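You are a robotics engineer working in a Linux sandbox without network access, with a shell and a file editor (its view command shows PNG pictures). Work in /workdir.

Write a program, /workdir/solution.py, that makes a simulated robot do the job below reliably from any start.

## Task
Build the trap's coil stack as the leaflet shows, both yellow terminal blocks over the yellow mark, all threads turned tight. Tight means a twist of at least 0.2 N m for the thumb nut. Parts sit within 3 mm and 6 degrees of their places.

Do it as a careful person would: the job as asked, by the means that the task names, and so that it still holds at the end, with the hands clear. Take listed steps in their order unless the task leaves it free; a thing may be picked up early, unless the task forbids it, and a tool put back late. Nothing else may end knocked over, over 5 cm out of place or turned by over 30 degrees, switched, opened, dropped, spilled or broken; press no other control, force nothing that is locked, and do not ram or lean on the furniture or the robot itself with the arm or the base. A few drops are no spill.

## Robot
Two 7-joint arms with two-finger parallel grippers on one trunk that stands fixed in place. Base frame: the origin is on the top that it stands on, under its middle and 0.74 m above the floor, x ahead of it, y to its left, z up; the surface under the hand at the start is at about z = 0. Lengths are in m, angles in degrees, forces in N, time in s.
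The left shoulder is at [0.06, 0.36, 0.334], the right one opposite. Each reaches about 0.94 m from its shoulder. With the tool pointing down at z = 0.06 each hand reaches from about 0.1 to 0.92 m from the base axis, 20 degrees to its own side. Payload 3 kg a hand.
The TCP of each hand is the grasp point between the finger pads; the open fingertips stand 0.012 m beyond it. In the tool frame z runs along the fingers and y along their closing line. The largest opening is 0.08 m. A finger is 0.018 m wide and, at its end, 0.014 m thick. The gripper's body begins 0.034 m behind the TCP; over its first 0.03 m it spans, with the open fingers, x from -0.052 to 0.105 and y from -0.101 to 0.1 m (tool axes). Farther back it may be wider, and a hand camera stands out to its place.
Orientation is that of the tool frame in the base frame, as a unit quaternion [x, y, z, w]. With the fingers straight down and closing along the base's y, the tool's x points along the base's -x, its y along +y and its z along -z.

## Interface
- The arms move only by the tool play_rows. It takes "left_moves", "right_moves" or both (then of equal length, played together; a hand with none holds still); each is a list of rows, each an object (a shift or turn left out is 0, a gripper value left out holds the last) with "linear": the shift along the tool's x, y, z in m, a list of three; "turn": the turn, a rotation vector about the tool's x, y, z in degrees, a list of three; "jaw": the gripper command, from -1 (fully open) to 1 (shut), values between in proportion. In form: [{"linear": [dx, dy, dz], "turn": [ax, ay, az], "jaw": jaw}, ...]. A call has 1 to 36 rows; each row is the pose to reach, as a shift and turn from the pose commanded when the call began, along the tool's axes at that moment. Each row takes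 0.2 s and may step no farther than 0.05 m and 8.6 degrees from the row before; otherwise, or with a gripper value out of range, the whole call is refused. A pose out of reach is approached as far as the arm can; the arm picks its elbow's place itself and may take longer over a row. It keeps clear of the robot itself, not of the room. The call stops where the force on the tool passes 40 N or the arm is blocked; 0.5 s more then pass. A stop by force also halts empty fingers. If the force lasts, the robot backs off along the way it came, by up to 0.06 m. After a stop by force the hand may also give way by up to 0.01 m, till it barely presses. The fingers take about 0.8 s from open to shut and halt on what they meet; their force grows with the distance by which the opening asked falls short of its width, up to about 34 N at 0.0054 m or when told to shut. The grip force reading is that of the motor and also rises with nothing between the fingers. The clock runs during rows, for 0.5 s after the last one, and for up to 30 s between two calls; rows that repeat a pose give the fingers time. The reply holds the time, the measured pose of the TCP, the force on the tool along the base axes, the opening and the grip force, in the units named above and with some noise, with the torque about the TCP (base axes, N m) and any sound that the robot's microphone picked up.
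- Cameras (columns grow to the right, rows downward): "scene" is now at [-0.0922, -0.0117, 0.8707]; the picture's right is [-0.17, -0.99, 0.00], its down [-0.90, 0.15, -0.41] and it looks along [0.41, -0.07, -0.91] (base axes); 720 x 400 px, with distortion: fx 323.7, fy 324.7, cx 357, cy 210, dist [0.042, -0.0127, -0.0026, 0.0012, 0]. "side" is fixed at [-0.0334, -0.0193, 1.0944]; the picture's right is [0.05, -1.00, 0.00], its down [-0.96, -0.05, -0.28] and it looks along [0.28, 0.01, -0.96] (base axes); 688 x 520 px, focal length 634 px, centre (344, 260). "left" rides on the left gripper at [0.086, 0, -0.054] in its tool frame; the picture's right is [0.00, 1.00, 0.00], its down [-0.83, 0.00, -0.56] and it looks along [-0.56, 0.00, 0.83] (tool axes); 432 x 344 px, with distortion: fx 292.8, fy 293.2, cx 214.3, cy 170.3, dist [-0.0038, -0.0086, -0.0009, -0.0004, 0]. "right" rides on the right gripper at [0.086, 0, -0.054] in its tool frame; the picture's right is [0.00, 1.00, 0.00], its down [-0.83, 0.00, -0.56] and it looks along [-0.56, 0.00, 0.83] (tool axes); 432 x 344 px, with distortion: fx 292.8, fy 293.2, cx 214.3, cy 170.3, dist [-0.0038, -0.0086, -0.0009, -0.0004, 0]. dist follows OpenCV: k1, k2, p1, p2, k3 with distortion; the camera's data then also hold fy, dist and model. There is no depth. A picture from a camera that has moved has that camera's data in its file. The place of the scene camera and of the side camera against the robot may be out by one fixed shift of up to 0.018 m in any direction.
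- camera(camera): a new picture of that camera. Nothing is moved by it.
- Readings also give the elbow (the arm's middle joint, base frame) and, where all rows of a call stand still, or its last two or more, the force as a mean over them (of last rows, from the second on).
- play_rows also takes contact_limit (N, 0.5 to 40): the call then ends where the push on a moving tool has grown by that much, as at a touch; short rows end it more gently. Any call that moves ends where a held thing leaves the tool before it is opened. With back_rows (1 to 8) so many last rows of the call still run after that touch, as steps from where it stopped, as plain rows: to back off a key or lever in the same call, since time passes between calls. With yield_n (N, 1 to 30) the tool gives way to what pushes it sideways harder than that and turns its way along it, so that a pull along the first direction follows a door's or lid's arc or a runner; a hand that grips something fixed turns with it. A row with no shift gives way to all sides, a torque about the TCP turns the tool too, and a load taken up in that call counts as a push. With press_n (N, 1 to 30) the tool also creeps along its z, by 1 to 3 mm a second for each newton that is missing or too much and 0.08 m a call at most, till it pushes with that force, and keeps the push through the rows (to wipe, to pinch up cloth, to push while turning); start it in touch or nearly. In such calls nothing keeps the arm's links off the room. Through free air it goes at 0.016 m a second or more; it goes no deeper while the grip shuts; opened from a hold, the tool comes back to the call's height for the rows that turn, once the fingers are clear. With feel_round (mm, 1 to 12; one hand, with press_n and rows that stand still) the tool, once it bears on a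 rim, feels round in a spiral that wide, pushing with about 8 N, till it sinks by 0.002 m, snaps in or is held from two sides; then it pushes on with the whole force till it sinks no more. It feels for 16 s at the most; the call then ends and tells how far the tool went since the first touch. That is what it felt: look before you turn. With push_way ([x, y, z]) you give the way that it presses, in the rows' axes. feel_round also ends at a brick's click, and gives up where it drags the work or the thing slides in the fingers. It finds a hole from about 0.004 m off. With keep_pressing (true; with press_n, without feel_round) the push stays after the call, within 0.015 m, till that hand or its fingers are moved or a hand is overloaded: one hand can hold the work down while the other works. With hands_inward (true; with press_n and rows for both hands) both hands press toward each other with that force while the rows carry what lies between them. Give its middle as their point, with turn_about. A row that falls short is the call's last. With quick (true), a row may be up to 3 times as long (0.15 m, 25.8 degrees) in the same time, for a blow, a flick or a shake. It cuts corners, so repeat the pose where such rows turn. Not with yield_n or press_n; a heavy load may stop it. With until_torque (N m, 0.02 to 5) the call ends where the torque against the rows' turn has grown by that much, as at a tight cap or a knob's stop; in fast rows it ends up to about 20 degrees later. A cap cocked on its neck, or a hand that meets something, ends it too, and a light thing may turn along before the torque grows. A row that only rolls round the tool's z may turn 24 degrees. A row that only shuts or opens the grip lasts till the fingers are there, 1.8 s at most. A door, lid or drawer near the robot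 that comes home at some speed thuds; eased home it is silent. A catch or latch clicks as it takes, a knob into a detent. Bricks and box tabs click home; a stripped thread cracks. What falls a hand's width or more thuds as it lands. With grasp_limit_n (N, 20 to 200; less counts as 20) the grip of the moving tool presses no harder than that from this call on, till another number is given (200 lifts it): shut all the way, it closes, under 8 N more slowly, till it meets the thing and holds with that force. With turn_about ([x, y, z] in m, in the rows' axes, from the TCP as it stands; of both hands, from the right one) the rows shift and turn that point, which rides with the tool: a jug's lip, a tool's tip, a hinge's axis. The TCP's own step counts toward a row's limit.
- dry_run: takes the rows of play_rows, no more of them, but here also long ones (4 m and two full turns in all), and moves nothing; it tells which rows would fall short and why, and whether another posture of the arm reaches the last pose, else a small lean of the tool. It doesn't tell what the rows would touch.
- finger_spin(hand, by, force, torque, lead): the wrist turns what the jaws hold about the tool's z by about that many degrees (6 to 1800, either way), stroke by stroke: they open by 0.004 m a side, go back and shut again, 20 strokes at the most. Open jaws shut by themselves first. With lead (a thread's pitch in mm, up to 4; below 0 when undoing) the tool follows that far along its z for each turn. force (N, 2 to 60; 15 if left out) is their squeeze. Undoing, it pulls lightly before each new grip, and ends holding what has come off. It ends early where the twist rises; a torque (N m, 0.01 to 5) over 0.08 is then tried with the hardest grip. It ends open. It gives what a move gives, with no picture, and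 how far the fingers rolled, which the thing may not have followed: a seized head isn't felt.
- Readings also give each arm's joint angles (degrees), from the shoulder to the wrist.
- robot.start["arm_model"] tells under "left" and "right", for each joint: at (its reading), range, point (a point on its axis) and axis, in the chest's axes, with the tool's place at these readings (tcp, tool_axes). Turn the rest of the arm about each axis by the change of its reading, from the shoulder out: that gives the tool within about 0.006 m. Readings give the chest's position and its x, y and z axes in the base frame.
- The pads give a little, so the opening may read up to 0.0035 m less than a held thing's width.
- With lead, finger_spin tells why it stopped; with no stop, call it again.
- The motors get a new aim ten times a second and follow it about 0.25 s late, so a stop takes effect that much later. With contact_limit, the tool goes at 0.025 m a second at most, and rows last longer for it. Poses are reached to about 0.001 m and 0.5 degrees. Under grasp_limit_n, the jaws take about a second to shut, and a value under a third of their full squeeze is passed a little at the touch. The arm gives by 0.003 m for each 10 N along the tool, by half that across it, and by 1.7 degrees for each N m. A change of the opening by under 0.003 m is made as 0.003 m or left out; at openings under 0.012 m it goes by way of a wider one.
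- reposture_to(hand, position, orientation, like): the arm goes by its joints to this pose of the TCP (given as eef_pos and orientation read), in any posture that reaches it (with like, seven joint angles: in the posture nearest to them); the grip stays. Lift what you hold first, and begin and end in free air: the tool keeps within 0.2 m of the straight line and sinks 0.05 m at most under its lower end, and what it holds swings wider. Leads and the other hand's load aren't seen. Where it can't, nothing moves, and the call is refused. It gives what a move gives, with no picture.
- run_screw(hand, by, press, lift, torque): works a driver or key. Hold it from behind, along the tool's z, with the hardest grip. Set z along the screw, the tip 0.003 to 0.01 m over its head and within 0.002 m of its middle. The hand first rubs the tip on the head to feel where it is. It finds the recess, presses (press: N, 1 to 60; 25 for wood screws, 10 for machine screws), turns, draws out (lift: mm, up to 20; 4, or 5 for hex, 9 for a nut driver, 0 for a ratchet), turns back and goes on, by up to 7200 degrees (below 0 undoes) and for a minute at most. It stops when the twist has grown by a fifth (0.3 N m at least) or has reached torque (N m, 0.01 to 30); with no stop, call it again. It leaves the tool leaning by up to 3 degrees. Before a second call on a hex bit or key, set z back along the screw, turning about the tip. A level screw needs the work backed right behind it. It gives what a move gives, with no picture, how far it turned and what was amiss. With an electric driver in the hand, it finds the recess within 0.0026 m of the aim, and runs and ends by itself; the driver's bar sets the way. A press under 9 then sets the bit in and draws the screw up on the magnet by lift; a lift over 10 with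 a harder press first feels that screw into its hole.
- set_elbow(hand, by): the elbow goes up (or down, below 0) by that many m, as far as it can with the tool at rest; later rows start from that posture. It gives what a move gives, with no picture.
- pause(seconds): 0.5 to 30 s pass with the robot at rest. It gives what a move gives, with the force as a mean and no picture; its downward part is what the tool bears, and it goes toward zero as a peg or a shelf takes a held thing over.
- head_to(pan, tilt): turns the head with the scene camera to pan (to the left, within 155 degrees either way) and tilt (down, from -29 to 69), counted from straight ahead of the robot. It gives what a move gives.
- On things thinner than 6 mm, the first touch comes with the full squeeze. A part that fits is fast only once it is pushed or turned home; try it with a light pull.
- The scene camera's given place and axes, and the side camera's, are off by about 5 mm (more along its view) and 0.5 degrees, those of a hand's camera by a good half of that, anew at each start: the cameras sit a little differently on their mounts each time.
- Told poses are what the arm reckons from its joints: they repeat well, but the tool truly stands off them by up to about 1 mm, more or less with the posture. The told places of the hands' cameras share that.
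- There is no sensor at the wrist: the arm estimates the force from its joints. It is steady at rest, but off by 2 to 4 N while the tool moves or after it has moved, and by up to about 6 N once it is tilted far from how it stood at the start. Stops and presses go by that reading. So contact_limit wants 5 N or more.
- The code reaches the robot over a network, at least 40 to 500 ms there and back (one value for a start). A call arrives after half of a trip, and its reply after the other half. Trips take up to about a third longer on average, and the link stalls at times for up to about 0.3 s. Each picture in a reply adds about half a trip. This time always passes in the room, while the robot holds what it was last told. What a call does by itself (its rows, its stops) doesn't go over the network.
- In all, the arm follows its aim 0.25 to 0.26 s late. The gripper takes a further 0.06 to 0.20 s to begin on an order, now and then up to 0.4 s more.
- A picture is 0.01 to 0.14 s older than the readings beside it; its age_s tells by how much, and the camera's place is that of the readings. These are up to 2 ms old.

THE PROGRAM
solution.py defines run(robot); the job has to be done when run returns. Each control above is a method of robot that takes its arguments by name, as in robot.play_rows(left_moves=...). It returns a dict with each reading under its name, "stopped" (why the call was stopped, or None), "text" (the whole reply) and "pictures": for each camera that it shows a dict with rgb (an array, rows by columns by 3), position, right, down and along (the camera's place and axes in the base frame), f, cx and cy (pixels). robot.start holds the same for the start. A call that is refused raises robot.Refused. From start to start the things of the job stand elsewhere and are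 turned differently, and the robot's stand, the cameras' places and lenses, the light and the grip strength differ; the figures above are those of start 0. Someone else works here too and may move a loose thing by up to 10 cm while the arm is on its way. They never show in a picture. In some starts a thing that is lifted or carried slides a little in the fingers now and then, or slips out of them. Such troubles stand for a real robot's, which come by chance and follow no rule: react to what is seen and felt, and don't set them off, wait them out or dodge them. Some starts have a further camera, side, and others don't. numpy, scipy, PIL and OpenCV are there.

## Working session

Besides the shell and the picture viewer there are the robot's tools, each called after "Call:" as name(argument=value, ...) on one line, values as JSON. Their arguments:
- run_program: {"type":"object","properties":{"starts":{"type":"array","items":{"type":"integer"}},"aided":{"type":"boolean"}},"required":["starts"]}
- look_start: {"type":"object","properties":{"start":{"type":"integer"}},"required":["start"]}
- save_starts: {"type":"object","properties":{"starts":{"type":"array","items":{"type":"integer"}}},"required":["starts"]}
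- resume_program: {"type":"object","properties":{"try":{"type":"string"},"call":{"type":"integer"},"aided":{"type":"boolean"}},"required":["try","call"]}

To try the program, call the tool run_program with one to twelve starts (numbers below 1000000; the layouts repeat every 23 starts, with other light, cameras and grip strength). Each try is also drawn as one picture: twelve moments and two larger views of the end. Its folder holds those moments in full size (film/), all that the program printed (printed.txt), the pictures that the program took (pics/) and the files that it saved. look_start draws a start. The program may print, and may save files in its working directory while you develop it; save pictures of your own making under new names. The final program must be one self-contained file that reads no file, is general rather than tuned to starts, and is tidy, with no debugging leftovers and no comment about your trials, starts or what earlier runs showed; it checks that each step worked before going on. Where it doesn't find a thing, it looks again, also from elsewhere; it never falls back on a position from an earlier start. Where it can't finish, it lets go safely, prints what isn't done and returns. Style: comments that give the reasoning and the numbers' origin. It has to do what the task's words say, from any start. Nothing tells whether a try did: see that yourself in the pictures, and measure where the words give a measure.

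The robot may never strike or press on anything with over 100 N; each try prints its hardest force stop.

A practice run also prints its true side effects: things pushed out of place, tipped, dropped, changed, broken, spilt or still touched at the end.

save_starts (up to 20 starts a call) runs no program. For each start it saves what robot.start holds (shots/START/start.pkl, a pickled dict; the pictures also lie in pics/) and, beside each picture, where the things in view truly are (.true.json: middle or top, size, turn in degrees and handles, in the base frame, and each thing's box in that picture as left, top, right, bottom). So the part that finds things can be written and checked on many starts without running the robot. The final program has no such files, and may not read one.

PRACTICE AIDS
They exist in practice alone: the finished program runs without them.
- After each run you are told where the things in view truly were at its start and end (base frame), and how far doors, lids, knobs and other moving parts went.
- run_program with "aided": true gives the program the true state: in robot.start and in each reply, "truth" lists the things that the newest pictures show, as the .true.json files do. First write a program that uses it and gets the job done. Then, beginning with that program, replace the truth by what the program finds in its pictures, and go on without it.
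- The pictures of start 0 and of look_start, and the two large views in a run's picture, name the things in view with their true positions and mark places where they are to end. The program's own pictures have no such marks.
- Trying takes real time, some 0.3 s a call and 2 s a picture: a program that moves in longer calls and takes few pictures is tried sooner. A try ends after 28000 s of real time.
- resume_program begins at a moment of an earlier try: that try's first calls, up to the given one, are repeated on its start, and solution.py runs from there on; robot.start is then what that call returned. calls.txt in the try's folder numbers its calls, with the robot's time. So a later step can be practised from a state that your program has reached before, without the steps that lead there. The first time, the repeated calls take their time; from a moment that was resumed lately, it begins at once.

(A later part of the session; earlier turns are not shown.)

```bash
cd /workdir; python3 -c "
import pickle,json,glob
import numpy as np
from PIL import Image
ims=[]
for s in range(23):
    d=pickle.load(open(f'shots/{s}/start.pkl','rb'))
    print(s,list(d['pictures']),d['left_eef_pos'],d['right_eef_pos'],d['head pan, tilt'],d['chest position'],d['pictures']['scene']['position'],d['pictures']['scene']['rgb'].shape,d['pictures']['scene']['f'],d['pictures']['left']['rgb'].shape,d['pictures']['left']['f'],d['arm_model']['left']['point'][0])
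    t=json.load(open(f'shots/{s}/pics/000_scene.true.json'))
    for th in t['things']: print('    ',th['name'],th['centre'],th['size'],th['yaw'],th['tilt'])
    ims.append(d['pictures']['scene']['rgb'])
for k in range(0,23,6):
    sub=ims[k:k+6]
    W=Image.new('RGB',(1440,1200))
    for i,im in enumerate(sub): W.paste(Image.fromarray(im),((i%2)*720,(i//2)*400))
    W.save(f'pics/m{k}.png')
"
```

```text
0 ['scene', 'right', 'left', 'side'] [0.5493, 0.1421, 0.3779] [0.4596, -0.2978, 0.3624] [-9.8, 65.6] [-0.0001, 0.0002, 0.334] [-0.0922 -0.0117  0.8707] (400, 720, 3) 323.7 (344, 432, 3) 292.8 [0.06, 0.36, 0.0]
     red coil [0.19, 0.079, 0.011] [0.118, 0.096, 0.022] 177.0 0
     blue coil [0.46, -0.211, 0.011] [0.118, 0.096, 0.022] -102.0 0
     cell cradle [0.396, 0.139, 0.008] [0.118, 0.096, 0.016] -87.0 0
     glass cell [0.329, 0.37, 0.011] [0.07, 0.022, 0.022] 140.0 0
     clamp plate [0.18, -0.159, 0.01] [0.118, 0.096, 0.019] -74.0 0
     spacer sleeve [0.113, 0.217, 0.014] [0.016, 0.016, 0.028] 60.0 0
     spacer sleeve [0.184, 0.161, 0.014] [0.016, 0.016, 0.028] -23.0 0
     spacer sleeve [0.452, 0.248, 0.014] [0.016, 0.016, 0.028] -130.0 0
     spacer sleeve [0.247, 0.258, 0.014] [0.016, 0.016, 0.028] -50.0 0
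     thumb nut [0.361, -0.48, 0.008] [0.026, 0.026, 0.015] -22.0 0
     thumb nut [0.318, -0.237, 0.008] [0.026, 0.026, 0.015] 8.0 0
     thumb nut [0.503, -0.369, 0.008] [0.026, 0.026, 0.015] -6.0 0
     thumb nut [0.372, -0.331, 0.008] [0.026, 0.026, 0.015] 15.0 0
     leaflet [0.661, -0.055, 0.133] [0.42, 0.193, 0.265] -89.0 0
1 ['scene', 'right', 'left', 'side'] [0.493, 0.313, 0.3218] [0.5103, -0.074, 0.3921] [3.8, 63.3] [-0.0001, -0.0, 0.3341] [-0.0877  0.0048  0.8736] (400, 720, 3) 333.9 (344, 432, 3) 292.8 [0.06, 0.36, 0.0]
     red coil [0.378, 0.259, 0.011] [0.118, 0.096, 0.022] -27.0 0
     blue coil [0.502, -0.258, 0.011] [0.118, 0.096, 0.022] 85.0 0
     cell cradle [0.151, 0.054, 0.008] [0.118, 0.096, 0.016] -107.0 0
     glass cell [0.49, 0.412, 0.011] [0.07, 0.022, 0.022] -120.0 0
     clamp plate [0.17, -0.167, 0.01] [0.118, 0.096, 0.019] 20.0 0
     spacer sleeve [0.507, 0.17, 0.014] [0.016, 0.016, 0.028] -79.0 0
     spacer sleeve [0.275, 0.322, 0.014] [0.016, 0.016, 0.028] 120.0 0
     spacer sleeve [0.298, 0.389, 0.014] [0.016, 0.016, 0.028] -172.0 0
     spacer sleeve [0.359, 0.486, 0.014] [0.016, 0.016, 0.028] -129.0 0
     thumb nut [0.299, -0.074, 0.008] [0.026, 0.026, 0.015] 156.0 0
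     thumb nut [0.342, -0.307, 0.008] [0.026, 0.026, 0.015] 14.0 0
     thumb nut [0.172, -0.343, 0.008] [0.026, 0.026, 0.015] 174.0 0
     thumb nut [0.384, -0.378, 0.008] [0.026, 0.026, 0.015] -140.0 0
     leaflet [0.644, 0.046, 0.133] [0.42, 0.193, 0.265] -94.0 0
     ruler [0.7, 0.5, 0.002] [0.312, 0.034, 0.003] -86.0 0
2 ['scene', 'right', 'left', 'side'] [0.399, 0.5014, 0.3932] [0.608, 0.0221, 0.3657] [15.8, 64.0] [0.0, -0.0, 0.3339] [-0.0913  0.0194  0.8727] (400, 720, 3) 333.6 (344, 432, 3) 292.8 [0.06, 0.36, 0.0]
     red coil [0.149, 0.107, 0.011] [0.118, 0.096, 0.022] 170.0 0
     blue coil [0.459, -0.137, 0.011] [0.118, 0.096, 0.022] -17.0 0
     cell cradle [0.397, 0.385, 0.008] [0.118, 0.096, 0.016] -78.0 0
     glass cell [0.466, 0.556, 0.011] [0.07, 0.022, 0.022] -150.0 0
     clamp plate [0.289, -0.078, 0.01] [0.118, 0.096, 0.019] -84.0 0
     spacer sleeve [0.243, 0.45, 0.014] [0.016, 0.016, 0.028] 143.0 0
     spacer sleeve [0.287, 0.284, 0.014] [0.016, 0.016, 0.028] -151.0 0
     spacer sleeve [0.547, 0.56, 0.014] [0.016, 0.016, 0.028] 125.0 0
     thumb nut [0.404, -0.249, 0.008] [0.026, 0.026, 0.015] 171.0 0
     thumb nut [0.155, -0.06, 0.008] [0.026, 0.026, 0.015] 131.0 0
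     thumb nut [0.212, -0.196, 0.008] [0.026, 0.026, 0.015] 166.0 0
     thumb nut [0.269, 0.025, 0.008] [0.026, 0.026, 0.015] 136.0 0
     leaflet [0.664, 0.149, 0.133] [0.42, 0.193, 0.265] -90.0 0
3 ['scene', 'right', 'left', 'side'] [0.6016, 0.202, 0.2889] [0.482, -0.3027, 0.2984] [-3.7, 65.5] [-0.0001, 0.0001, 0.3342] [-0.0912 -0.0045  0.8708] (400, 720, 3) 257.1 (344, 432, 3) 292.8 [0.06, 0.36, 0.0]
     red coil [0.22, 0.214, 0.011] [0.118, 0.096, 0.022] 135.0 0
     blue coil [0.373, -0.353, 0.011] [0.118, 0.096, 0.022] -23.0 0
     cell cradle [0.43, 0.123, 0.008] [0.118, 0.096, 0.016] 98.0 0
     glass cell [0.068, 0.222, 0.011] [0.07, 0.022, 0.022] 153.0 0
     clamp plate [0.209, -0.295, 0.01] [0.118, 0.096, 0.019] 72.0 0
     spacer sleeve [0.341, 0.275, 0.014] [0.016, 0.016, 0.028] 153.0 0
     spacer sleeve [0.288, 0.077, 0.014] [0.016, 0.016, 0.028] -115.0 0
     spacer sleeve [0.147, -0.07, 0.014] [0.016, 0.016, 0.028] 102.0 0
     spacer sleeve [0.213, 0.078, 0.014] [0.016, 0.016, 0.028] -124.0 0
     thumb nut [0.493, -0.406, 0.008] [0.026, 0.026, 0.015] 37.0 0
     thumb nut [0.202, -0.511, 0.008] [0.026, 0.026, 0.015] 61.0 0
     thumb nut [0.266, -0.457, 0.008] [0.026, 0.026, 0.015] -122.0 0
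     thumb nut [0.432, -0.233, 0.008] [0.026, 0.026, 0.015] 157.0 0
     leaflet [0.61, -0.107, 0.133] [0.42, 0.193, 0.265] -88.0 0
     ruler [0.65, 0.35, 0.002] [0.312, 0.034, 0.003] -86.0 0
4 ['scene', 'right', 'left', 'side'] [0.5333, 0.1465, 0.3253] [0.6087, -0.2622, 0.321] [-10.9, 63.7] [-0.0001, 0.0001, 0.3342] [-0.0895 -0.0136  0.8731] (400, 720, 3) 271.4 (344, 432, 3) 292.8 [0.06, 0.36, 0.0]
     red coil [0.141, -0.054, 0.011] [0.118, 0.096, 0.022] -81.0 0
     blue coil [0.422, -0.293, 0.011] [0.118, 0.096, 0.022] -166.0 0
     cell cradle [0.431, 0.172, 0.008] [0.118, 0.096, 0.016] -171.0 0
     glass cell [0.558, 0.279, 0.011] [0.07, 0.022, 0.022] -158.0 0
     clamp plate [0.529, -0.484, 0.01] [0.118, 0.096, 0.019] -137.0 0
     spacer sleeve [0.417, 0.084, 0.014] [0.016, 0.016, 0.028] 32.0 0
     spacer sleeve [0.369, 0.36, 0.014] [0.016, 0.016, 0.028] 127.0 0
     spacer sleeve [0.228, 0.366, 0.014] [0.016, 0.016, 0.028] -21.0 0
     spacer sleeve [0.291, 0.091, 0.014] [0.016, 0.016, 0.028] -21.0 0
     thumb nut [0.245, -0.211, 0.008] [0.026, 0.026, 0.015] 1.0 0
     thumb nut [0.282, -0.453, 0.008] [0.026, 0.026, 0.015] -83.0 0
     thumb nut [0.295, -0.199, 0.008] [0.026, 0.026, 0.015] 153.0 0
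     leaflet [0.64, -0.106, 0.133] [0.42, 0.193, 0.265] -88.0 0
     tape measure [0.69, -0.58, 0.033] [0.072, 0.032, 0.067] -70.0 1
     ruler [0.7, 0.4, 0.002] [0.312, 0.034, 0.003] -86.0 0
5 ['scene', 'right', 'left', 'side'] [0.6459, 0.2362, 0.3566] [0.5836, -0.2368, 0.356] [-6.2, 64.7] [0.0, -0.0001, 0.3339] [-0.0902 -0.0075  0.8717] (400, 720, 3) 341.3 (344, 432, 3) 292.8 [0.06, 0.36, 0.0]
     red coil [0.137, 0.026, 0.011] [0.118, 0.096, 0.022] 108.0 0
     blue coil [0.538, -0.402, 0.011] [0.118, 0.096, 0.022] -103.0 0
     cell cradle [0.465, 0.184, 0.008] [0.118, 0.096, 0.016] -178.0 0
     glass cell [0.235, 0.217, 0.011] [0.07, 0.022, 0.022] 160.0 0
     clamp plate [0.438, -0.234, 0.01] [0.118, 0.096, 0.019] 120.0 0
     spacer sleeve [0.334, 0.215, 0.014] [0.016, 0.016, 0.028] 97.0 0
     spacer sleeve [0.32, 0.303, 0.014] [0.016, 0.016, 0.028] 124.0 0
     spacer sleeve [0.164, 0.297, 0.014] [0.016, 0.016, 0.028] -178.0 0
     spacer sleeve [0.553, 0.357, 0.014] [0.016, 0.016, 0.028] 55.0 0
     thumb nut [0.127, -0.127, 0.008] [0.026, 0.026, 0.015] 95.0 0
     thumb nut [0.223, -0.092, 0.008] [0.026, 0.026, 0.015] -128.0 0
     thumb nut [0.24, -0.502, 0.008] [0.026, 0.026, 0.015] 4.0 0
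     thumb nut [0.328, -0.37, 0.008] [0.026, 0.026, 0.015] -134.0 0
     leaflet [0.658, -0.004, 0.133] [0.42, 0.193, 0.265] -88.0 0
     ruler [0.7, 0.4, 0.002] [0.312, 0.034, 0.003] -86.0 0
6 ['scene', 'right', 'left', 'side'] [0.4814, 0.3831, 0.3926] [0.5133, -0.0973, 0.3465] [13.6, 66.6] [0.0002, 0.0001, 0.3339] [-0.0947  0.0158  0.8695] (400, 720, 3) 276.0 (344, 432, 3) 292.8 [0.06, 0.36, 0.0]
     red coil [0.216, 0.258, 0.011] [0.118, 0.096, 0.022] -101.0 0
     blue coil [0.46, -0.216, 0.011] [0.118, 0.096, 0.022] -56.0 0
     cell cradle [0.357, 0.352, 0.008] [0.118, 0.096, 0.016] -98.0 0
     glass cell [0.535, 0.418, 0.011] [0.07, 0.022, 0.022] 158.0 0
     clamp plate [0.12, -0.143, 0.01] [0.118, 0.096, 0.019] -26.0 0
     spacer sleeve [0.327, 0.189, 0.014] [0.016, 0.016, 0.028] -159.0 0
     spacer sleeve [0.219, 0.439, 0.014] [0.016, 0.016, 0.028] 151.0 0
     spacer sleeve [0.214, 0.393, 0.014] [0.016, 0.016, 0.028] 73.0 0
     spacer sleeve [0.301, 0.448, 0.014] [0.016, 0.016, 0.028] 141.0 0
     thumb nut [0.344, -0.249, 0.008] [0.026, 0.026, 0.015] 166.0 0
     thumb nut [0.286, -0.156, 0.008] [0.026, 0.026, 0.015] -90.0 0
     thumb nut [0.16, -0.028, 0.008] [0.026, 0.026, 0.015] 47.0 0
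     thumb nut [0.208, -0.36, 0.008] [0.026, 0.026, 0.015] 95.0 0
     leaflet [0.597, 0.109, 0.133] [0.42, 0.193, 0.265] -91.0 0
7 ['scene', 'right', 'left', 'side'] [0.5587, -0.0432, 0.3404] [0.4113, -0.4443, 0.3368] [-16.5, 64.5] [0.0001, -0.0002, 0.334] [-0.0924 -0.0202  0.8721] (400, 720, 3) 316.6 (344, 432, 3) 292.8 [0.06, 0.36, 0.0]
     red coil [0.174, -0.062, 0.011] [0.118, 0.096, 0.022] -150.0 0
     blue coil [0.466, -0.512, 0.011] [0.118, 0.096, 0.022] 137.0 0
     cell cradle [0.433, 0.047, 0.008] [0.118, 0.096, 0.016] -130.0 0
     glass cell [0.145, 0.151, 0.011] [0.07, 0.022, 0.022] -74.0 0
     clamp plate [0.304, -0.334, 0.01] [0.118, 0.096, 0.019] 27.0 0
     spacer sleeve [0.247, 0.072, 0.014] [0.016, 0.016, 0.028] -36.0 0
     spacer sleeve [0.485, 0.268, 0.014] [0.016, 0.016, 0.028] -126.0 0
     spacer sleeve [0.266, 0.215, 0.014] [0.016, 0.016, 0.028] 113.0 0
     spacer sleeve [0.189, 0.263, 0.014] [0.016, 0.016, 0.028] 142.0 0
     thumb nut [0.301, -0.636, 0.008] [0.026, 0.026, 0.015] -139.0 0
     thumb nut [0.193, -0.269, 0.008] [0.026, 0.026, 0.015] -6.0 0
     thumb nut [0.188, -0.571, 0.008] [0.026, 0.026, 0.015] -171.0 0
     leaflet [0.634, -0.2, 0.133] [0.42, 0.193, 0.265] -86.0 0
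8 ['scene', 'right', 'left', 'side'] [0.4844, 0.0275, 0.3815] [0.4145, -0.3548, 0.3238] [-15.4, 64.7] [0.0, -0.0001, 0.3342] [-0.0922 -0.0187  0.8719] (400, 720, 3) 273.3 (344, 432, 3) 292.8 [0.06, 0.36, 0.0]
     red coil [0.184, -0.227, 0.011] [0.118, 0.096, 0.022] -60.0 0
     blue coil [0.391, -0.459, 0.011] [0.118, 0.096, 0.022] 22.0 0
     cell cradle [0.154, -0.017, 0.008] [0.118, 0.096, 0.016] -179.0 0
     glass cell [0.214, 0.309, 0.011] [0.07, 0.022, 0.022] -25.0 0
     clamp plate [0.204, -0.457, 0.01] [0.118, 0.096, 0.019] 131.0 0
     spacer sleeve [0.289, 0.299, 0.014] [0.016, 0.016, 0.028] -10.0 0
     spacer sleeve [0.454, -0.047, 0.014] [0.016, 0.016, 0.028] -125.0 0
     spacer sleeve [0.367, -0.007, 0.014] [0.016, 0.016, 0.028] 107.0 0
     spacer sleeve [0.278, -0.032, 0.014] [0.016, 0.016, 0.028] 57.0 0
     thumb nut [0.506, -0.417, 0.008] [0.026, 0.026, 0.015] -109.0 0
     thumb nut [0.179, -0.613, 0.008] [0.026, 0.026, 0.015] 111.0 0
     thumb nut [0.27, -0.625, 0.008] [0.026, 0.026, 0.015] -61.0 0
     thumb nut [0.323, -0.313, 0.008] [0.026, 0.026, 0.015] 164.0 0
     leaflet [0.646, -0.116, 0.133] [0.42, 0.193, 0.265] -94.0 0
9 ['scene', 'right', 'left', 'side'] [0.4723, 0.4777, 0.2909] [0.6322, -0.0054, 0.3008] [23.0, 63.8] [0.0001, 0.0001, 0.334] [-0.0941  0.028   0.8729] (400, 720, 3) 252.1 (344, 432, 3) 292.8 [0.06, 0.36, 0.0]
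     red coil [0.132, 0.184, 0.011] [0.118, 0.096, 0.022] -135.0 0
     blue coil [0.439, -0.205, 0.011] [0.118, 0.096, 0.022] 120.0 0
     cell cradle [0.305, 0.669, 0.008] [0.118, 0.096, 0.016] 123.0 0
     glass cell [0.342, 0.431, 0.011] [0.07, 0.022, 0.022] -149.0 0
     clamp plate [0.335, -0.056, 0.01] [0.118, 0.096, 0.019] 176.0 0
     spacer sleeve [0.501, 0.473, 0.014] [0.016, 0.016, 0.028] -147.0 0
     spacer sleeve [0.412, 0.449, 0.014] [0.016, 0.016, 0.028] -35.0 0
     spacer sleeve [0.151, 0.563, 0.014] [0.016, 0.016, 0.028] 48.0 0
     spacer sleeve [0.467, 0.408, 0.014] [0.016, 0.016, 0.028] -42.0 0
     thumb nut [0.437, -0.057, 0.008] [0.026, 0.026, 0.015] 115.0 0
     thumb nut [0.224, 0.017, 0.008] [0.026, 0.026, 0.015] 176.0 0
     thumb nut [0.475, 0.067, 0.008] [0.026, 0.026, 0.015] -2.0 0
     thumb nut [0.311, -0.154, 0.008] [0.026, 0.026, 0.015] 141.0 0
     leaflet [0.654, 0.166, 0.133] [0.42, 0.193, 0.265] -91.0 0
     ruler [0.7, 0.6, 0.002] [0.312, 0.034, 0.003] -86.0 0
10 ['scene', 'right', 'left', 'side'] [0.3789, 0.582, 0.3755] [0.581, 0.0407, 0.3382] [13.4, 64.2] [0.0001, -0.0001, 0.3339] [-0.091   0.0164  0.8724] (400, 720, 3) 299.8 (344, 432, 3) 292.8 [0.06, 0.36, 0.0]
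     red coil [0.251, 0.322, 0.011] [0.118, 0.096, 0.022] 125.0 0
     blue coil [0.187, 0.099, 0.011] [0.118, 0.096, 0.022] -73.0 0
     cell cradle [0.415, 0.417, 0.008] [0.118, 0.096, 0.016] -16.0 0
     glass cell [0.358, 0.544, 0.011] [0.07, 0.022, 0.022] -179.0 0
     clamp plate [0.057, -0.192, 0.01] [0.118, 0.096, 0.019] -166.0 0
     spacer sleeve [0.44, 0.662, 0.014] [0.016, 0.016, 0.028] 129.0 0
     spacer sleeve [0.255, 0.5, 0.014] [0.016, 0.016, 0.028] 118.0 0
     spacer sleeve [0.458, 0.323, 0.014] [0.016, 0.016, 0.028] -150.0 0
     spacer sleeve [0.425, 0.542, 0.014] [0.016, 0.016, 0.028] -151.0 0
     thumb nut [0.41, 0.021, 0.008] [0.026, 0.026, 0.015] 10.0 0
     thumb nut [0.385, -0.098, 0.008] [0.026, 0.026, 0.015] -12.0 0
     thumb nut [0.418, -0.178, 0.008] [0.026, 0.026, 0.015] -139.0 0
     thumb nut [0.549, -0.193, 0.008] [0.026, 0.026, 0.015] 132.0 0
     leaflet [0.624, 0.183, 0.133] [0.42, 0.193, 0.265] -87.0 0
11 ['scene', 'right', 'left', 'side'] [0.5215, 0.3029, 0.3373] [0.5788, -0.0914, 0.3609] [-11.6, 70.3] [-0.0, 0.0001, 0.3341] [-0.1001 -0.0123  0.8654] (400, 720, 3) 259.1 (344, 432, 3) 292.8 [0.06, 0.36, 0.0]
     red coil [0.075, 0.186, 0.011] [0.118, 0.096, 0.022] 141.0 0
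     blue coil [0.342, -0.374, 0.011] [0.118, 0.096, 0.022] -41.0 0
     cell cradle [0.409, 0.226, 0.008] [0.118, 0.096, 0.016] -57.0 0
     glass cell [0.287, 0.38, 0.011] [0.07, 0.022, 0.022] -144.0 0
     clamp plate [0.162, 0.023, 0.01] [0.118, 0.096, 0.019] 2.0 0
     spacer sleeve [0.457, 0.006, 0.014] [0.016, 0.016, 0.028] -43.0 0
     spacer sleeve [0.301, 0.128, 0.014] [0.016, 0.016, 0.028] 58.0 0
     spacer sleeve [0.32, 0.083, 0.014] [0.016, 0.016, 0.028] 87.0 0
     spacer sleeve [0.256, 0.105, 0.014] [0.016, 0.016, 0.028] -148.0 0
     thumb nut [0.178, -0.134, 0.008] [0.026, 0.026, 0.015] -33.0 0
     thumb nut [0.218, -0.528, 0.008] [0.026, 0.026, 0.015] 38.0 0
     thumb nut [0.167, -0.369, 0.008] [0.026, 0.026, 0.015] 101.0 0
     thumb nut [0.327, -0.208, 0.008] [0.026, 0.026, 0.015] 152.0 0
     leaflet [0.624, -0.022, 0.133] [0.42, 0.193, 0.265] -94.0 0
     ruler [0.7, 0.4, 0.002] [0.312, 0.034, 0.003] -86.0 0
12 ['scene', 'right', 'left', 'side'] [0.3921, 0.5252, 0.3022] [0.5613, 0.094, 0.3754] [7.3, 67.2] [-0.0001, 0.0, 0.334] [-0.0943  0.0083  0.8689] (400, 720, 3) 279.4 (344, 432, 3) 292.8 [0.06, 0.36, 0.0]
     red coil [0.468, 0.365, 0.011] [0.118, 0.096, 0.022] -57.0 0
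     blue coil [0.21, -0.167, 0.011] [0.118, 0.096, 0.022] -106.0 0
     cell cradle [0.652, 0.249, 0.008] [0.118, 0.096, 0.016] 65.0 0
     glass cell [0.55, 0.649, 0.011] [0.07, 0.022, 0.022] 65.0 0
     clamp plate [-0.107, -0.097, 0.01] [0.118, 0.096, 0.019] 121.0 0
     spacer sleeve [0.504, 0.128, 0.014] [0.016, 0.016, 0.028] -57.0 0
     spacer sleeve [0.51, 0.522, 0.014] [0.016, 0.016, 0.028] -20.0 0
     spacer sleeve [0.591, 0.401, 0.014] [0.016, 0.016, 0.028] 24.0 0
     spacer sleeve [0.69, 0.395, 0.014] [0.016, 0.016, 0.028] -77.0 0
     thumb nut [0.42, 0.035, 0.008] [0.026, 0.026, 0.015] -76.0 0
     thumb nut [0.128, -0.102, 0.008] [0.026, 0.026, 0.015] -93.0 0
     thumb nut [0.008, 0.163, 0.008] [0.026, 0.026, 0.015] 44.0 0
     thumb nut [0.179, 0.232, 0.008] [0.026, 0.026, 0.015] -93.0 0
     leaflet [0.493, -0.156, 0.133] [0.42, 0.193, 0.265] -136.0 0
13 ['scene', 'right', 'left', 'side'] [0.6033, 0.2276, 0.3543] [0.6411, -0.2277, 0.289] [3.7, 67.2] [-0.0, 0.0001, 0.3341] [-0.0939  0.0043  0.8688] (400, 720, 3) 278.2 (344, 432, 3) 292.8 [0.06, 0.36, 0.0]
     red coil [0.099, 0.164, 0.011] [0.118, 0.096, 0.022] 24.0 0
     blue coil [0.477, -0.362, 0.011] [0.118, 0.096, 0.022] -175.0 0
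     cell cradle [0.35, 0.193, 0.008] [0.118, 0.096, 0.016] -99.0 0
     glass cell [0.343, 0.362, 0.011] [0.07, 0.022, 0.022] 53.0 0
     clamp plate [0.133, -0.146, 0.01] [0.118, 0.096, 0.019] 166.0 0
     spacer sleeve [0.177, 0.48, 0.014] [0.016, 0.016, 0.028] -56.0 0
     spacer sleeve [0.23, 0.076, 0.014] [0.016, 0.016, 0.028] 45.0 0
     spacer sleeve [0.243, 0.006, 0.014] [0.016, 0.016, 0.028] 13.0 0
     spacer sleeve [0.514, 0.313, 0.014] [0.016, 0.016, 0.028] 63.0 0
     thumb nut [0.266, -0.263, 0.008] [0.026, 0.026, 0.015] -142.0 0
     thumb nut [0.337, -0.213, 0.008] [0.026, 0.026, 0.015] -65.0 0
     thumb nut [0.213, -0.333, 0.008] [0.026, 0.026, 0.015] -68.0 0
     thumb nut [0.346, -0.338, 0.008] [0.026, 0.026, 0.015] -162.0 0
     leaflet [0.58, -0.052, 0.133] [0.42, 0.193, 0.265] -98.0 0
     ruler [0.7, 0.4, 0.002] [0.312, 0.034, 0.003] -86.0 0
     tape measure [0.69, -0.58, 0.033] [0.072, 0.032, 0.067] -70.0 1
14 ['scene', 'right', 'left', 'side'] [0.4586, 0.3205, 0.3291] [0.5534, -0.0834, 0.2917] [0.7, 66.5] [0.0001, -0.0001, 0.334] [-9.270e-02  8.000e-04  8.697e-01] (400, 720, 3) 274.5 (344, 432, 3) 292.8 [0.06, 0.36, 0.0]
     red coil [0.138, 0.167, 0.011] [0.118, 0.096, 0.022] 170.0 0
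     blue coil [0.468, -0.22, 0.011] [0.118, 0.096, 0.022] -83.0 0
     cell cradle [0.39, 0.23, 0.008] [0.118, 0.096, 0.016] -84.0 0
     glass cell [0.417, 0.47, 0.011] [0.07, 0.022, 0.022] 39.0 0
     clamp plate [0.181, -0.083, 0.01] [0.118, 0.096, 0.019] 173.0 0
     spacer sleeve [0.335, 0.467, 0.014] [0.016, 0.016, 0.028] 120.0 0
     spacer sleeve [0.234, 0.238, 0.014] [0.016, 0.016, 0.028] 177.0 0
     spacer sleeve [0.231, 0.068, 0.014] [0.016, 0.016, 0.028] -3.0 0
     spacer sleeve [0.288, 0.235, 0.014] [0.016, 0.016, 0.028] 85.0 0
     thumb nut [0.307, -0.329, 0.008] [0.026, 0.026, 0.015] 124.0 0
     thumb nut [0.478, -0.031, 0.008] [0.026, 0.026, 0.015] 29.0 0
     thumb nut [0.415, -0.091, 0.008] [0.026, 0.026, 0.015] 116.0 0
     thumb nut [0.244, -0.324, 0.008] [0.026, 0.026, 0.015] -24.0 0
     leaflet [0.657, 0.113, 0.133] [0.42, 0.193, 0.265] -89.0 0
     ruler [0.7, 0.5, 0.002] [0.312, 0.034, 0.003] -86.0 0
15 ['scene', 'right', 'left', 'side'] [0.3484, 0.46, 0.2925] [0.5624, 0.0503, 0.3246] [10.0, 62.8] [-0.0, -0.0001, 0.3341] [-0.0879  0.0127  0.8742] (400, 720, 3) 266.2 (344, 432, 3) 292.8 [0.06, 0.36, 0.0]
     red coil [0.266, 0.568, 0.011] [0.118, 0.096, 0.022] 133.0 0
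     blue coil [0.141, -0.013, 0.011] [0.118, 0.096, 0.022] 7.0 0
     cell cradle [0.432, 0.34, 0.008] [0.118, 0.096, 0.016] 103.0 0
     glass cell [0.417, 0.613, 0.011] [0.07, 0.022, 0.022] 66.0 0
     clamp plate [0.155, 0.189, 0.01] [0.118, 0.096, 0.019] -123.0 0
     spacer sleeve [0.206, 0.311, 0.014] [0.016, 0.016, 0.028] -23.0 0
     spacer sleeve [0.407, 0.499, 0.014] [0.016, 0.016, 0.028] 11.0 0
     spacer sleeve [0.328, 0.282, 0.014] [0.016, 0.016, 0.028] -39.0 0
     spacer sleeve [0.462, 0.477, 0.014] [0.016, 0.016, 0.028] 0.0 0
     thumb nut [0.517, -0.237, 0.008] [0.026, 0.026, 0.015] -49.0 0
     thumb nut [0.255, 0.005, 0.008] [0.026, 0.026, 0.015] -97.0 0
     thumb nut [0.269, -0.096, 0.008] [0.026, 0.026, 0.015] -163.0 0
     thumb nut [0.498, -0.037, 0.008] [0.026, 0.026, 0.015] -81.0 0
     leaflet [0.66, 0.085, 0.133] [0.42, 0.193, 0.265] -89.0 0
16 ['scene', 'right', 'left', 'side'] [0.555, 0.0767, 0.3115] [0.5284, -0.3362, 0.3371] [-19.2, 64.8] [-0.0001, 0.0, 0.3341] [-0.0937 -0.0231  0.8717] (400, 720, 3) 258.5 (344, 432, 3) 292.8 [0.06, 0.36, 0.0]
     red coil [0.132, -0.164, 0.011] [0.118, 0.096, 0.022] 138.0 0
     blue coil [0.196, -0.464, 0.011] [0.118, 0.096, 0.022] -33.0 0
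     cell cradle [0.413, 0.04, 0.008] [0.118, 0.096, 0.016] 127.0 0
     glass cell [0.165, 0.257, 0.011] [0.07, 0.022, 0.022] -20.0 0
     clamp plate [0.459, -0.566, 0.01] [0.118, 0.096, 0.019] 146.0 0
     spacer sleeve [0.486, 0.27, 0.014] [0.016, 0.016, 0.028] -132.0 0
     spacer sleeve [0.241, 0.362, 0.014] [0.016, 0.016, 0.028] 56.0 0
     spacer sleeve [0.278, 0.04, 0.014] [0.016, 0.016, 0.028] 83.0 0
     spacer sleeve [0.207, -0.007, 0.014] [0.016, 0.016, 0.028] -132.0 0
     thumb nut [0.284, -0.289, 0.008] [0.026, 0.026, 0.015] -68.0 0
     thumb nut [0.225, -0.586, 0.008] [0.026, 0.026, 0.015] 44.0 0
     thumb nut [0.482, -0.419, 0.008] [0.026, 0.026, 0.015] 80.0 0
     thumb nut [0.334, -0.349, 0.008] [0.026, 0.026, 0.015] -128.0 0
     leaflet [0.61, -0.092, 0.133] [0.42, 0.193, 0.265] -91.0 0
     ruler [0.7, 0.3, 0.002] [0.312, 0.034, 0.003] -86.0 0
17 ['scene', 'right', 'left', 'side'] [0.5572, 0.2839, 0.3835] [0.5166, -0.1231, 0.3485] [-2.1, 63.3] [0.0001, 0.0002, 0.3339] [-0.0877 -0.0027  0.8736] (400, 720, 3) 316.2 (344, 432, 3) 292.8 [0.06, 0.36, 0.0]
     red coil [0.163, -0.04, 0.011] [0.118, 0.096, 0.022] -133.0 0
     blue coil [0.4, -0.15, 0.011] [0.118, 0.096, 0.022] 67.0 0
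     cell cradle [0.337, 0.292, 0.008] [0.118, 0.096, 0.016] 63.0 0
     glass cell [0.361, 0.536, 0.011] [0.07, 0.022, 0.022] 96.0 0
     clamp plate [0.421, -0.311, 0.01] [0.118, 0.096, 0.019] -94.0 0
     spacer sleeve [0.248, 0.416, 0.014] [0.016, 0.016, 0.028] -178.0 0
     spacer sleeve [0.519, 0.448, 0.014] [0.016, 0.016, 0.028] -77.0 0
     spacer sleeve [0.483, 0.381, 0.014] [0.016, 0.016, 0.028] 44.0 0
     spacer sleeve [0.182, 0.441, 0.014] [0.016, 0.016, 0.028] -15.0 0
     thumb nut [0.39, -0.489, 0.008] [0.026, 0.026, 0.015] 51.0 0
     thumb nut [0.214, -0.198, 0.008] [0.026, 0.026, 0.015] 103.0 0
     thumb nut [0.29, -0.108, 0.008] [0.026, 0.026, 0.015] -100.0 0
     thumb nut [0.204, -0.273, 0.008] [0.026, 0.026, 0.015] 61.0 0
     leaflet [0.644, 0.03, 0.133] [0.42, 0.193, 0.265] -95.0 0
18 ['scene', 'right', 'left', 'side'] [0.6536, 0.0957, 0.2868] [0.4529, -0.4614, 0.3213] [-9.3, 65.1] [0.0, -0.0001, 0.3339] [-0.0912 -0.0113  0.8714] (400, 720, 3) 301.4 (344, 432, 3) 292.8 [0.06, 0.36, 0.0]
     red coil [0.382, 0.058, 0.011] [0.118, 0.096, 0.022] -12.0 0
     blue coil [0.556, -0.498, 0.011] [0.118, 0.096, 0.022] -103.0 0
     cell cradle [0.508, 0.229, 0.008] [0.118, 0.096, 0.016] 3.0 0
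     glass cell [0.106, 0.229, 0.011] [0.07, 0.022, 0.022] 120.0 0
     clamp plate [0.235, -0.323, 0.01] [0.118, 0.096, 0.019] -58.0 0
     spacer sleeve [0.391, 0.228, 0.014] [0.016, 0.016, 0.028] 155.0 0
     spacer sleeve [0.179, 0.026, 0.014] [0.016, 0.016, 0.028] -159.0 0
     spacer sleeve [0.258, 0.173, 0.014] [0.016, 0.016, 0.028] -89.0 0
     spacer sleeve [0.487, -0.013, 0.014] [0.016, 0.016, 0.028] -66.0 0
     thumb nut [0.48, -0.383, 0.008] [0.026, 0.026, 0.015] -144.0 0
     thumb nut [0.349, -0.476, 0.008] [0.026, 0.026, 0.015] 65.0 0
     thumb nut [0.393, -0.383, 0.008] [0.026, 0.026, 0.015] 1.0 0
     leaflet [0.66, -0.132, 0.133] [0.42, 0.193, 0.265] -91.0 0
     ruler [0.7, 0.3, 0.002] [0.312, 0.034, 0.003] -86.0 0
     tape measure [0.69, -0.68, 0.033] [0.072, 0.032, 0.067] -70.0 1
19 ['scene', 'right', 'left', 'side'] [0.4309, 0.3621, 0.3567] [0.4802, -0.0647, 0.3842] [5.7, 60.5] [-0.0003, 0.0, 0.334] [-0.0838  0.0076  0.8771] (400, 720, 3) 246.8 (344, 432, 3) 292.8 [0.06, 0.36, 0.0]
     red coil [0.116, 0.176, 0.011] [0.118, 0.096, 0.022] -7.0 0
     blue coil [0.351, -0.205, 0.011] [0.118, 0.096, 0.022] -108.0 0
     cell cradle [0.416, 0.174, 0.008] [0.118, 0.096, 0.016] -97.0 0
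     glass cell [0.381, 0.304, 0.011] [0.07, 0.022, 0.022] -46.0 0
     clamp plate [0.138, -0.062, 0.01] [0.118, 0.096, 0.019] -104.0 0
     spacer sleeve [0.26, 0.234, 0.014] [0.016, 0.016, 0.028] 18.0 0
     spacer sleeve [0.292, 0.305, 0.014] [0.016, 0.016, 0.028] -74.0 0
     spacer sleeve [0.222, 0.467, 0.014] [0.016, 0.016, 0.028] -39.0 0
     spacer sleeve [0.333, 0.161, 0.014] [0.016, 0.016, 0.028] -85.0 0
     thumb nut [0.014, -0.103, 0.008] [0.026, 0.026, 0.015] -81.0 0
     thumb nut [0.4, -0.33, 0.008] [0.026, 0.026, 0.015] -160.0 0
     thumb nut [0.23, -0.398, 0.008] [0.026, 0.026, 0.015] 58.0 0
     thumb nut [0.486, -0.292, 0.008] [0.026, 0.026, 0.015] 179.0 0
     leaflet [0.597, -0.016, 0.133] [0.42, 0.193, 0.265] -91.0 0
     ruler [0.65, 0.45, 0.002] [0.312, 0.034, 0.003] -86.0 0
20 ['scene', 'right', 'left', 'side'] [0.5554, 0.1185, 0.3122] [0.4287, -0.3486, 0.286] [-9.8, 64.9] [0.0001, 0.0002, 0.334] [-0.0911 -0.012   0.8715] (400, 720, 3) 317.6 (344, 432, 3) 292.8 [0.06, 0.36, 0.0]
     red coil [0.152, 0.059, 0.011] [0.118, 0.096, 0.022] -12.0 0
     blue coil [0.411, -0.296, 0.011] [0.118, 0.096, 0.022] -98.0 0
     cell cradle [0.577, 0.27, 0.008] [0.118, 0.096, 0.016] -64.0 0
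     glass cell [0.369, 0.113, 0.011] [0.07, 0.022, 0.022] -69.0 0
     clamp plate [0.132, -0.153, 0.01] [0.118, 0.096, 0.019] 37.0 0
     spacer sleeve [0.322, 0.179, 0.014] [0.016, 0.016, 0.028] -135.0 0
     spacer sleeve [0.447, 0.367, 0.014] [0.016, 0.016, 0.028] 31.0 0
     spacer sleeve [0.184, 0.184, 0.014] [0.016, 0.016, 0.028] -115.0 0
     spacer sleeve [0.45, 0.269, 0.014] [0.016, 0.016, 0.028] -137.0 0
     thumb nut [0.288, -0.436, 0.008] [0.026, 0.026, 0.015] -72.0 0
     thumb nut [0.495, -0.54, 0.008] [0.026, 0.026, 0.015] -8.0 0
     thumb nut [0.437, -0.446, 0.008] [0.026, 0.026, 0.015] 41.0 0
     thumb nut [0.26, -0.561, 0.008] [0.026, 0.026, 0.015] -66.0 0
     leaflet [0.6, -0.137, 0.133] [0.42, 0.193, 0.265] -89.0 0
     tape measure [0.69, -0.58, 0.033] [0.072, 0.032, 0.067] -70.0 1
     ruler [0.7, 0.4, 0.002] [0.312, 0.034, 0.003] -86.0 0
21 ['scene', 'right', 'left', 'side'] [0.4585, 0.4682, 0.3413] [0.527, 0.028, 0.3162] [17.4, 61.9] [0.0002, -0.0001, 0.3343] [-0.0889  0.0222  0.8753] (400, 720, 3) 276.4 (344, 432, 3) 292.8 [0.06, 0.36, 0.0]
     red coil [0.306, 0.352, 0.011] [0.118, 0.096, 0.022] 76.0 0
     blue coil [0.164, 0.163, 0.011] [0.118, 0.096, 0.022] 138.0 0
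     cell cradle [0.581, 0.436, 0.008] [0.118, 0.096, 0.016] 127.0 0
     glass cell [0.401, 0.661, 0.011] [0.07, 0.022, 0.022] 18.0 0
     clamp plate [0.281, -0.019, 0.01] [0.118, 0.096, 0.019] -79.0 0
     spacer sleeve [0.428, 0.525, 0.014] [0.016, 0.016, 0.028] -91.0 0
     spacer sleeve [0.449, 0.264, 0.014] [0.016, 0.016, 0.028] -92.0 0
     spacer sleeve [0.394, 0.379, 0.014] [0.016, 0.016, 0.028] 1.0 0
     thumb nut [0.223, -0.24, 0.008] [0.026, 0.026, 0.015] 158.0 0
     thumb nut [0.498, -0.202, 0.008] [0.026, 0.026, 0.015] 124.0 0
     thumb nut [0.294, -0.256, 0.008] [0.026, 0.026, 0.015] 0.0 0
     thumb nut [0.239, -0.137, 0.008] [0.026, 0.026, 0.015] 135.0 0
     leaflet [0.613, 0.088, 0.133] [0.42, 0.193, 0.265] -90.0 0
     ruler [0.7, 0.6, 0.002] [0.312, 0.034, 0.003] -86.0 0
22 ['scene', 'right', 'left', 'side'] [0.4067, 0.5292, 0.3933] [0.5556, 0.0652, 0.3482] [19.3, 64.2] [-0.0001, 0.0, 0.3341] [-0.0928  0.0234  0.8725] (400, 720, 3) 337.6 (344, 432, 3) 292.8 [0.06, 0.36, 0.0]
     red coil [0.224, 0.627, 0.011] [0.118, 0.096, 0.022] -102.0 0
     blue coil [0.451, -0.245, 0.011] [0.118, 0.096, 0.022] 58.0 0
     cell cradle [0.344, 0.368, 0.008] [0.118, 0.096, 0.016] 15.0 0
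     glass cell [0.473, 0.501, 0.011] [0.07, 0.022, 0.022] -88.0 0
     clamp plate [0.138, 0.045, 0.01] [0.118, 0.096, 0.019] -78.0 0
     spacer sleeve [0.315, 0.523, 0.014] [0.016, 0.016, 0.028] -148.0 0
     spacer sleeve [0.36, 0.467, 0.014] [0.016, 0.016, 0.028] 167.0 0
     spacer sleeve [0.467, 0.182, 0.014] [0.016, 0.016, 0.028] 62.0 0
     spacer sleeve [0.196, 0.24, 0.014] [0.016, 0.016, 0.028] 51.0 0
     thumb nut [0.471, -0.027, 0.008] [0.026, 0.026, 0.015] 177.0 0
     thumb nut [0.102, -0.164, 0.008] [0.026, 0.026, 0.015] 86.0 0
     thumb nut [0.382, -0.054, 0.008] [0.026, 0.026, 0.015] -44.0 0
     thumb nut [0.366, 0.015, 0.008] [0.026, 0.026, 0.015] 46.0 0
     leaflet [0.642, 0.068, 0.133] [0.42, 0.193, 0.265] -93.0 0
```

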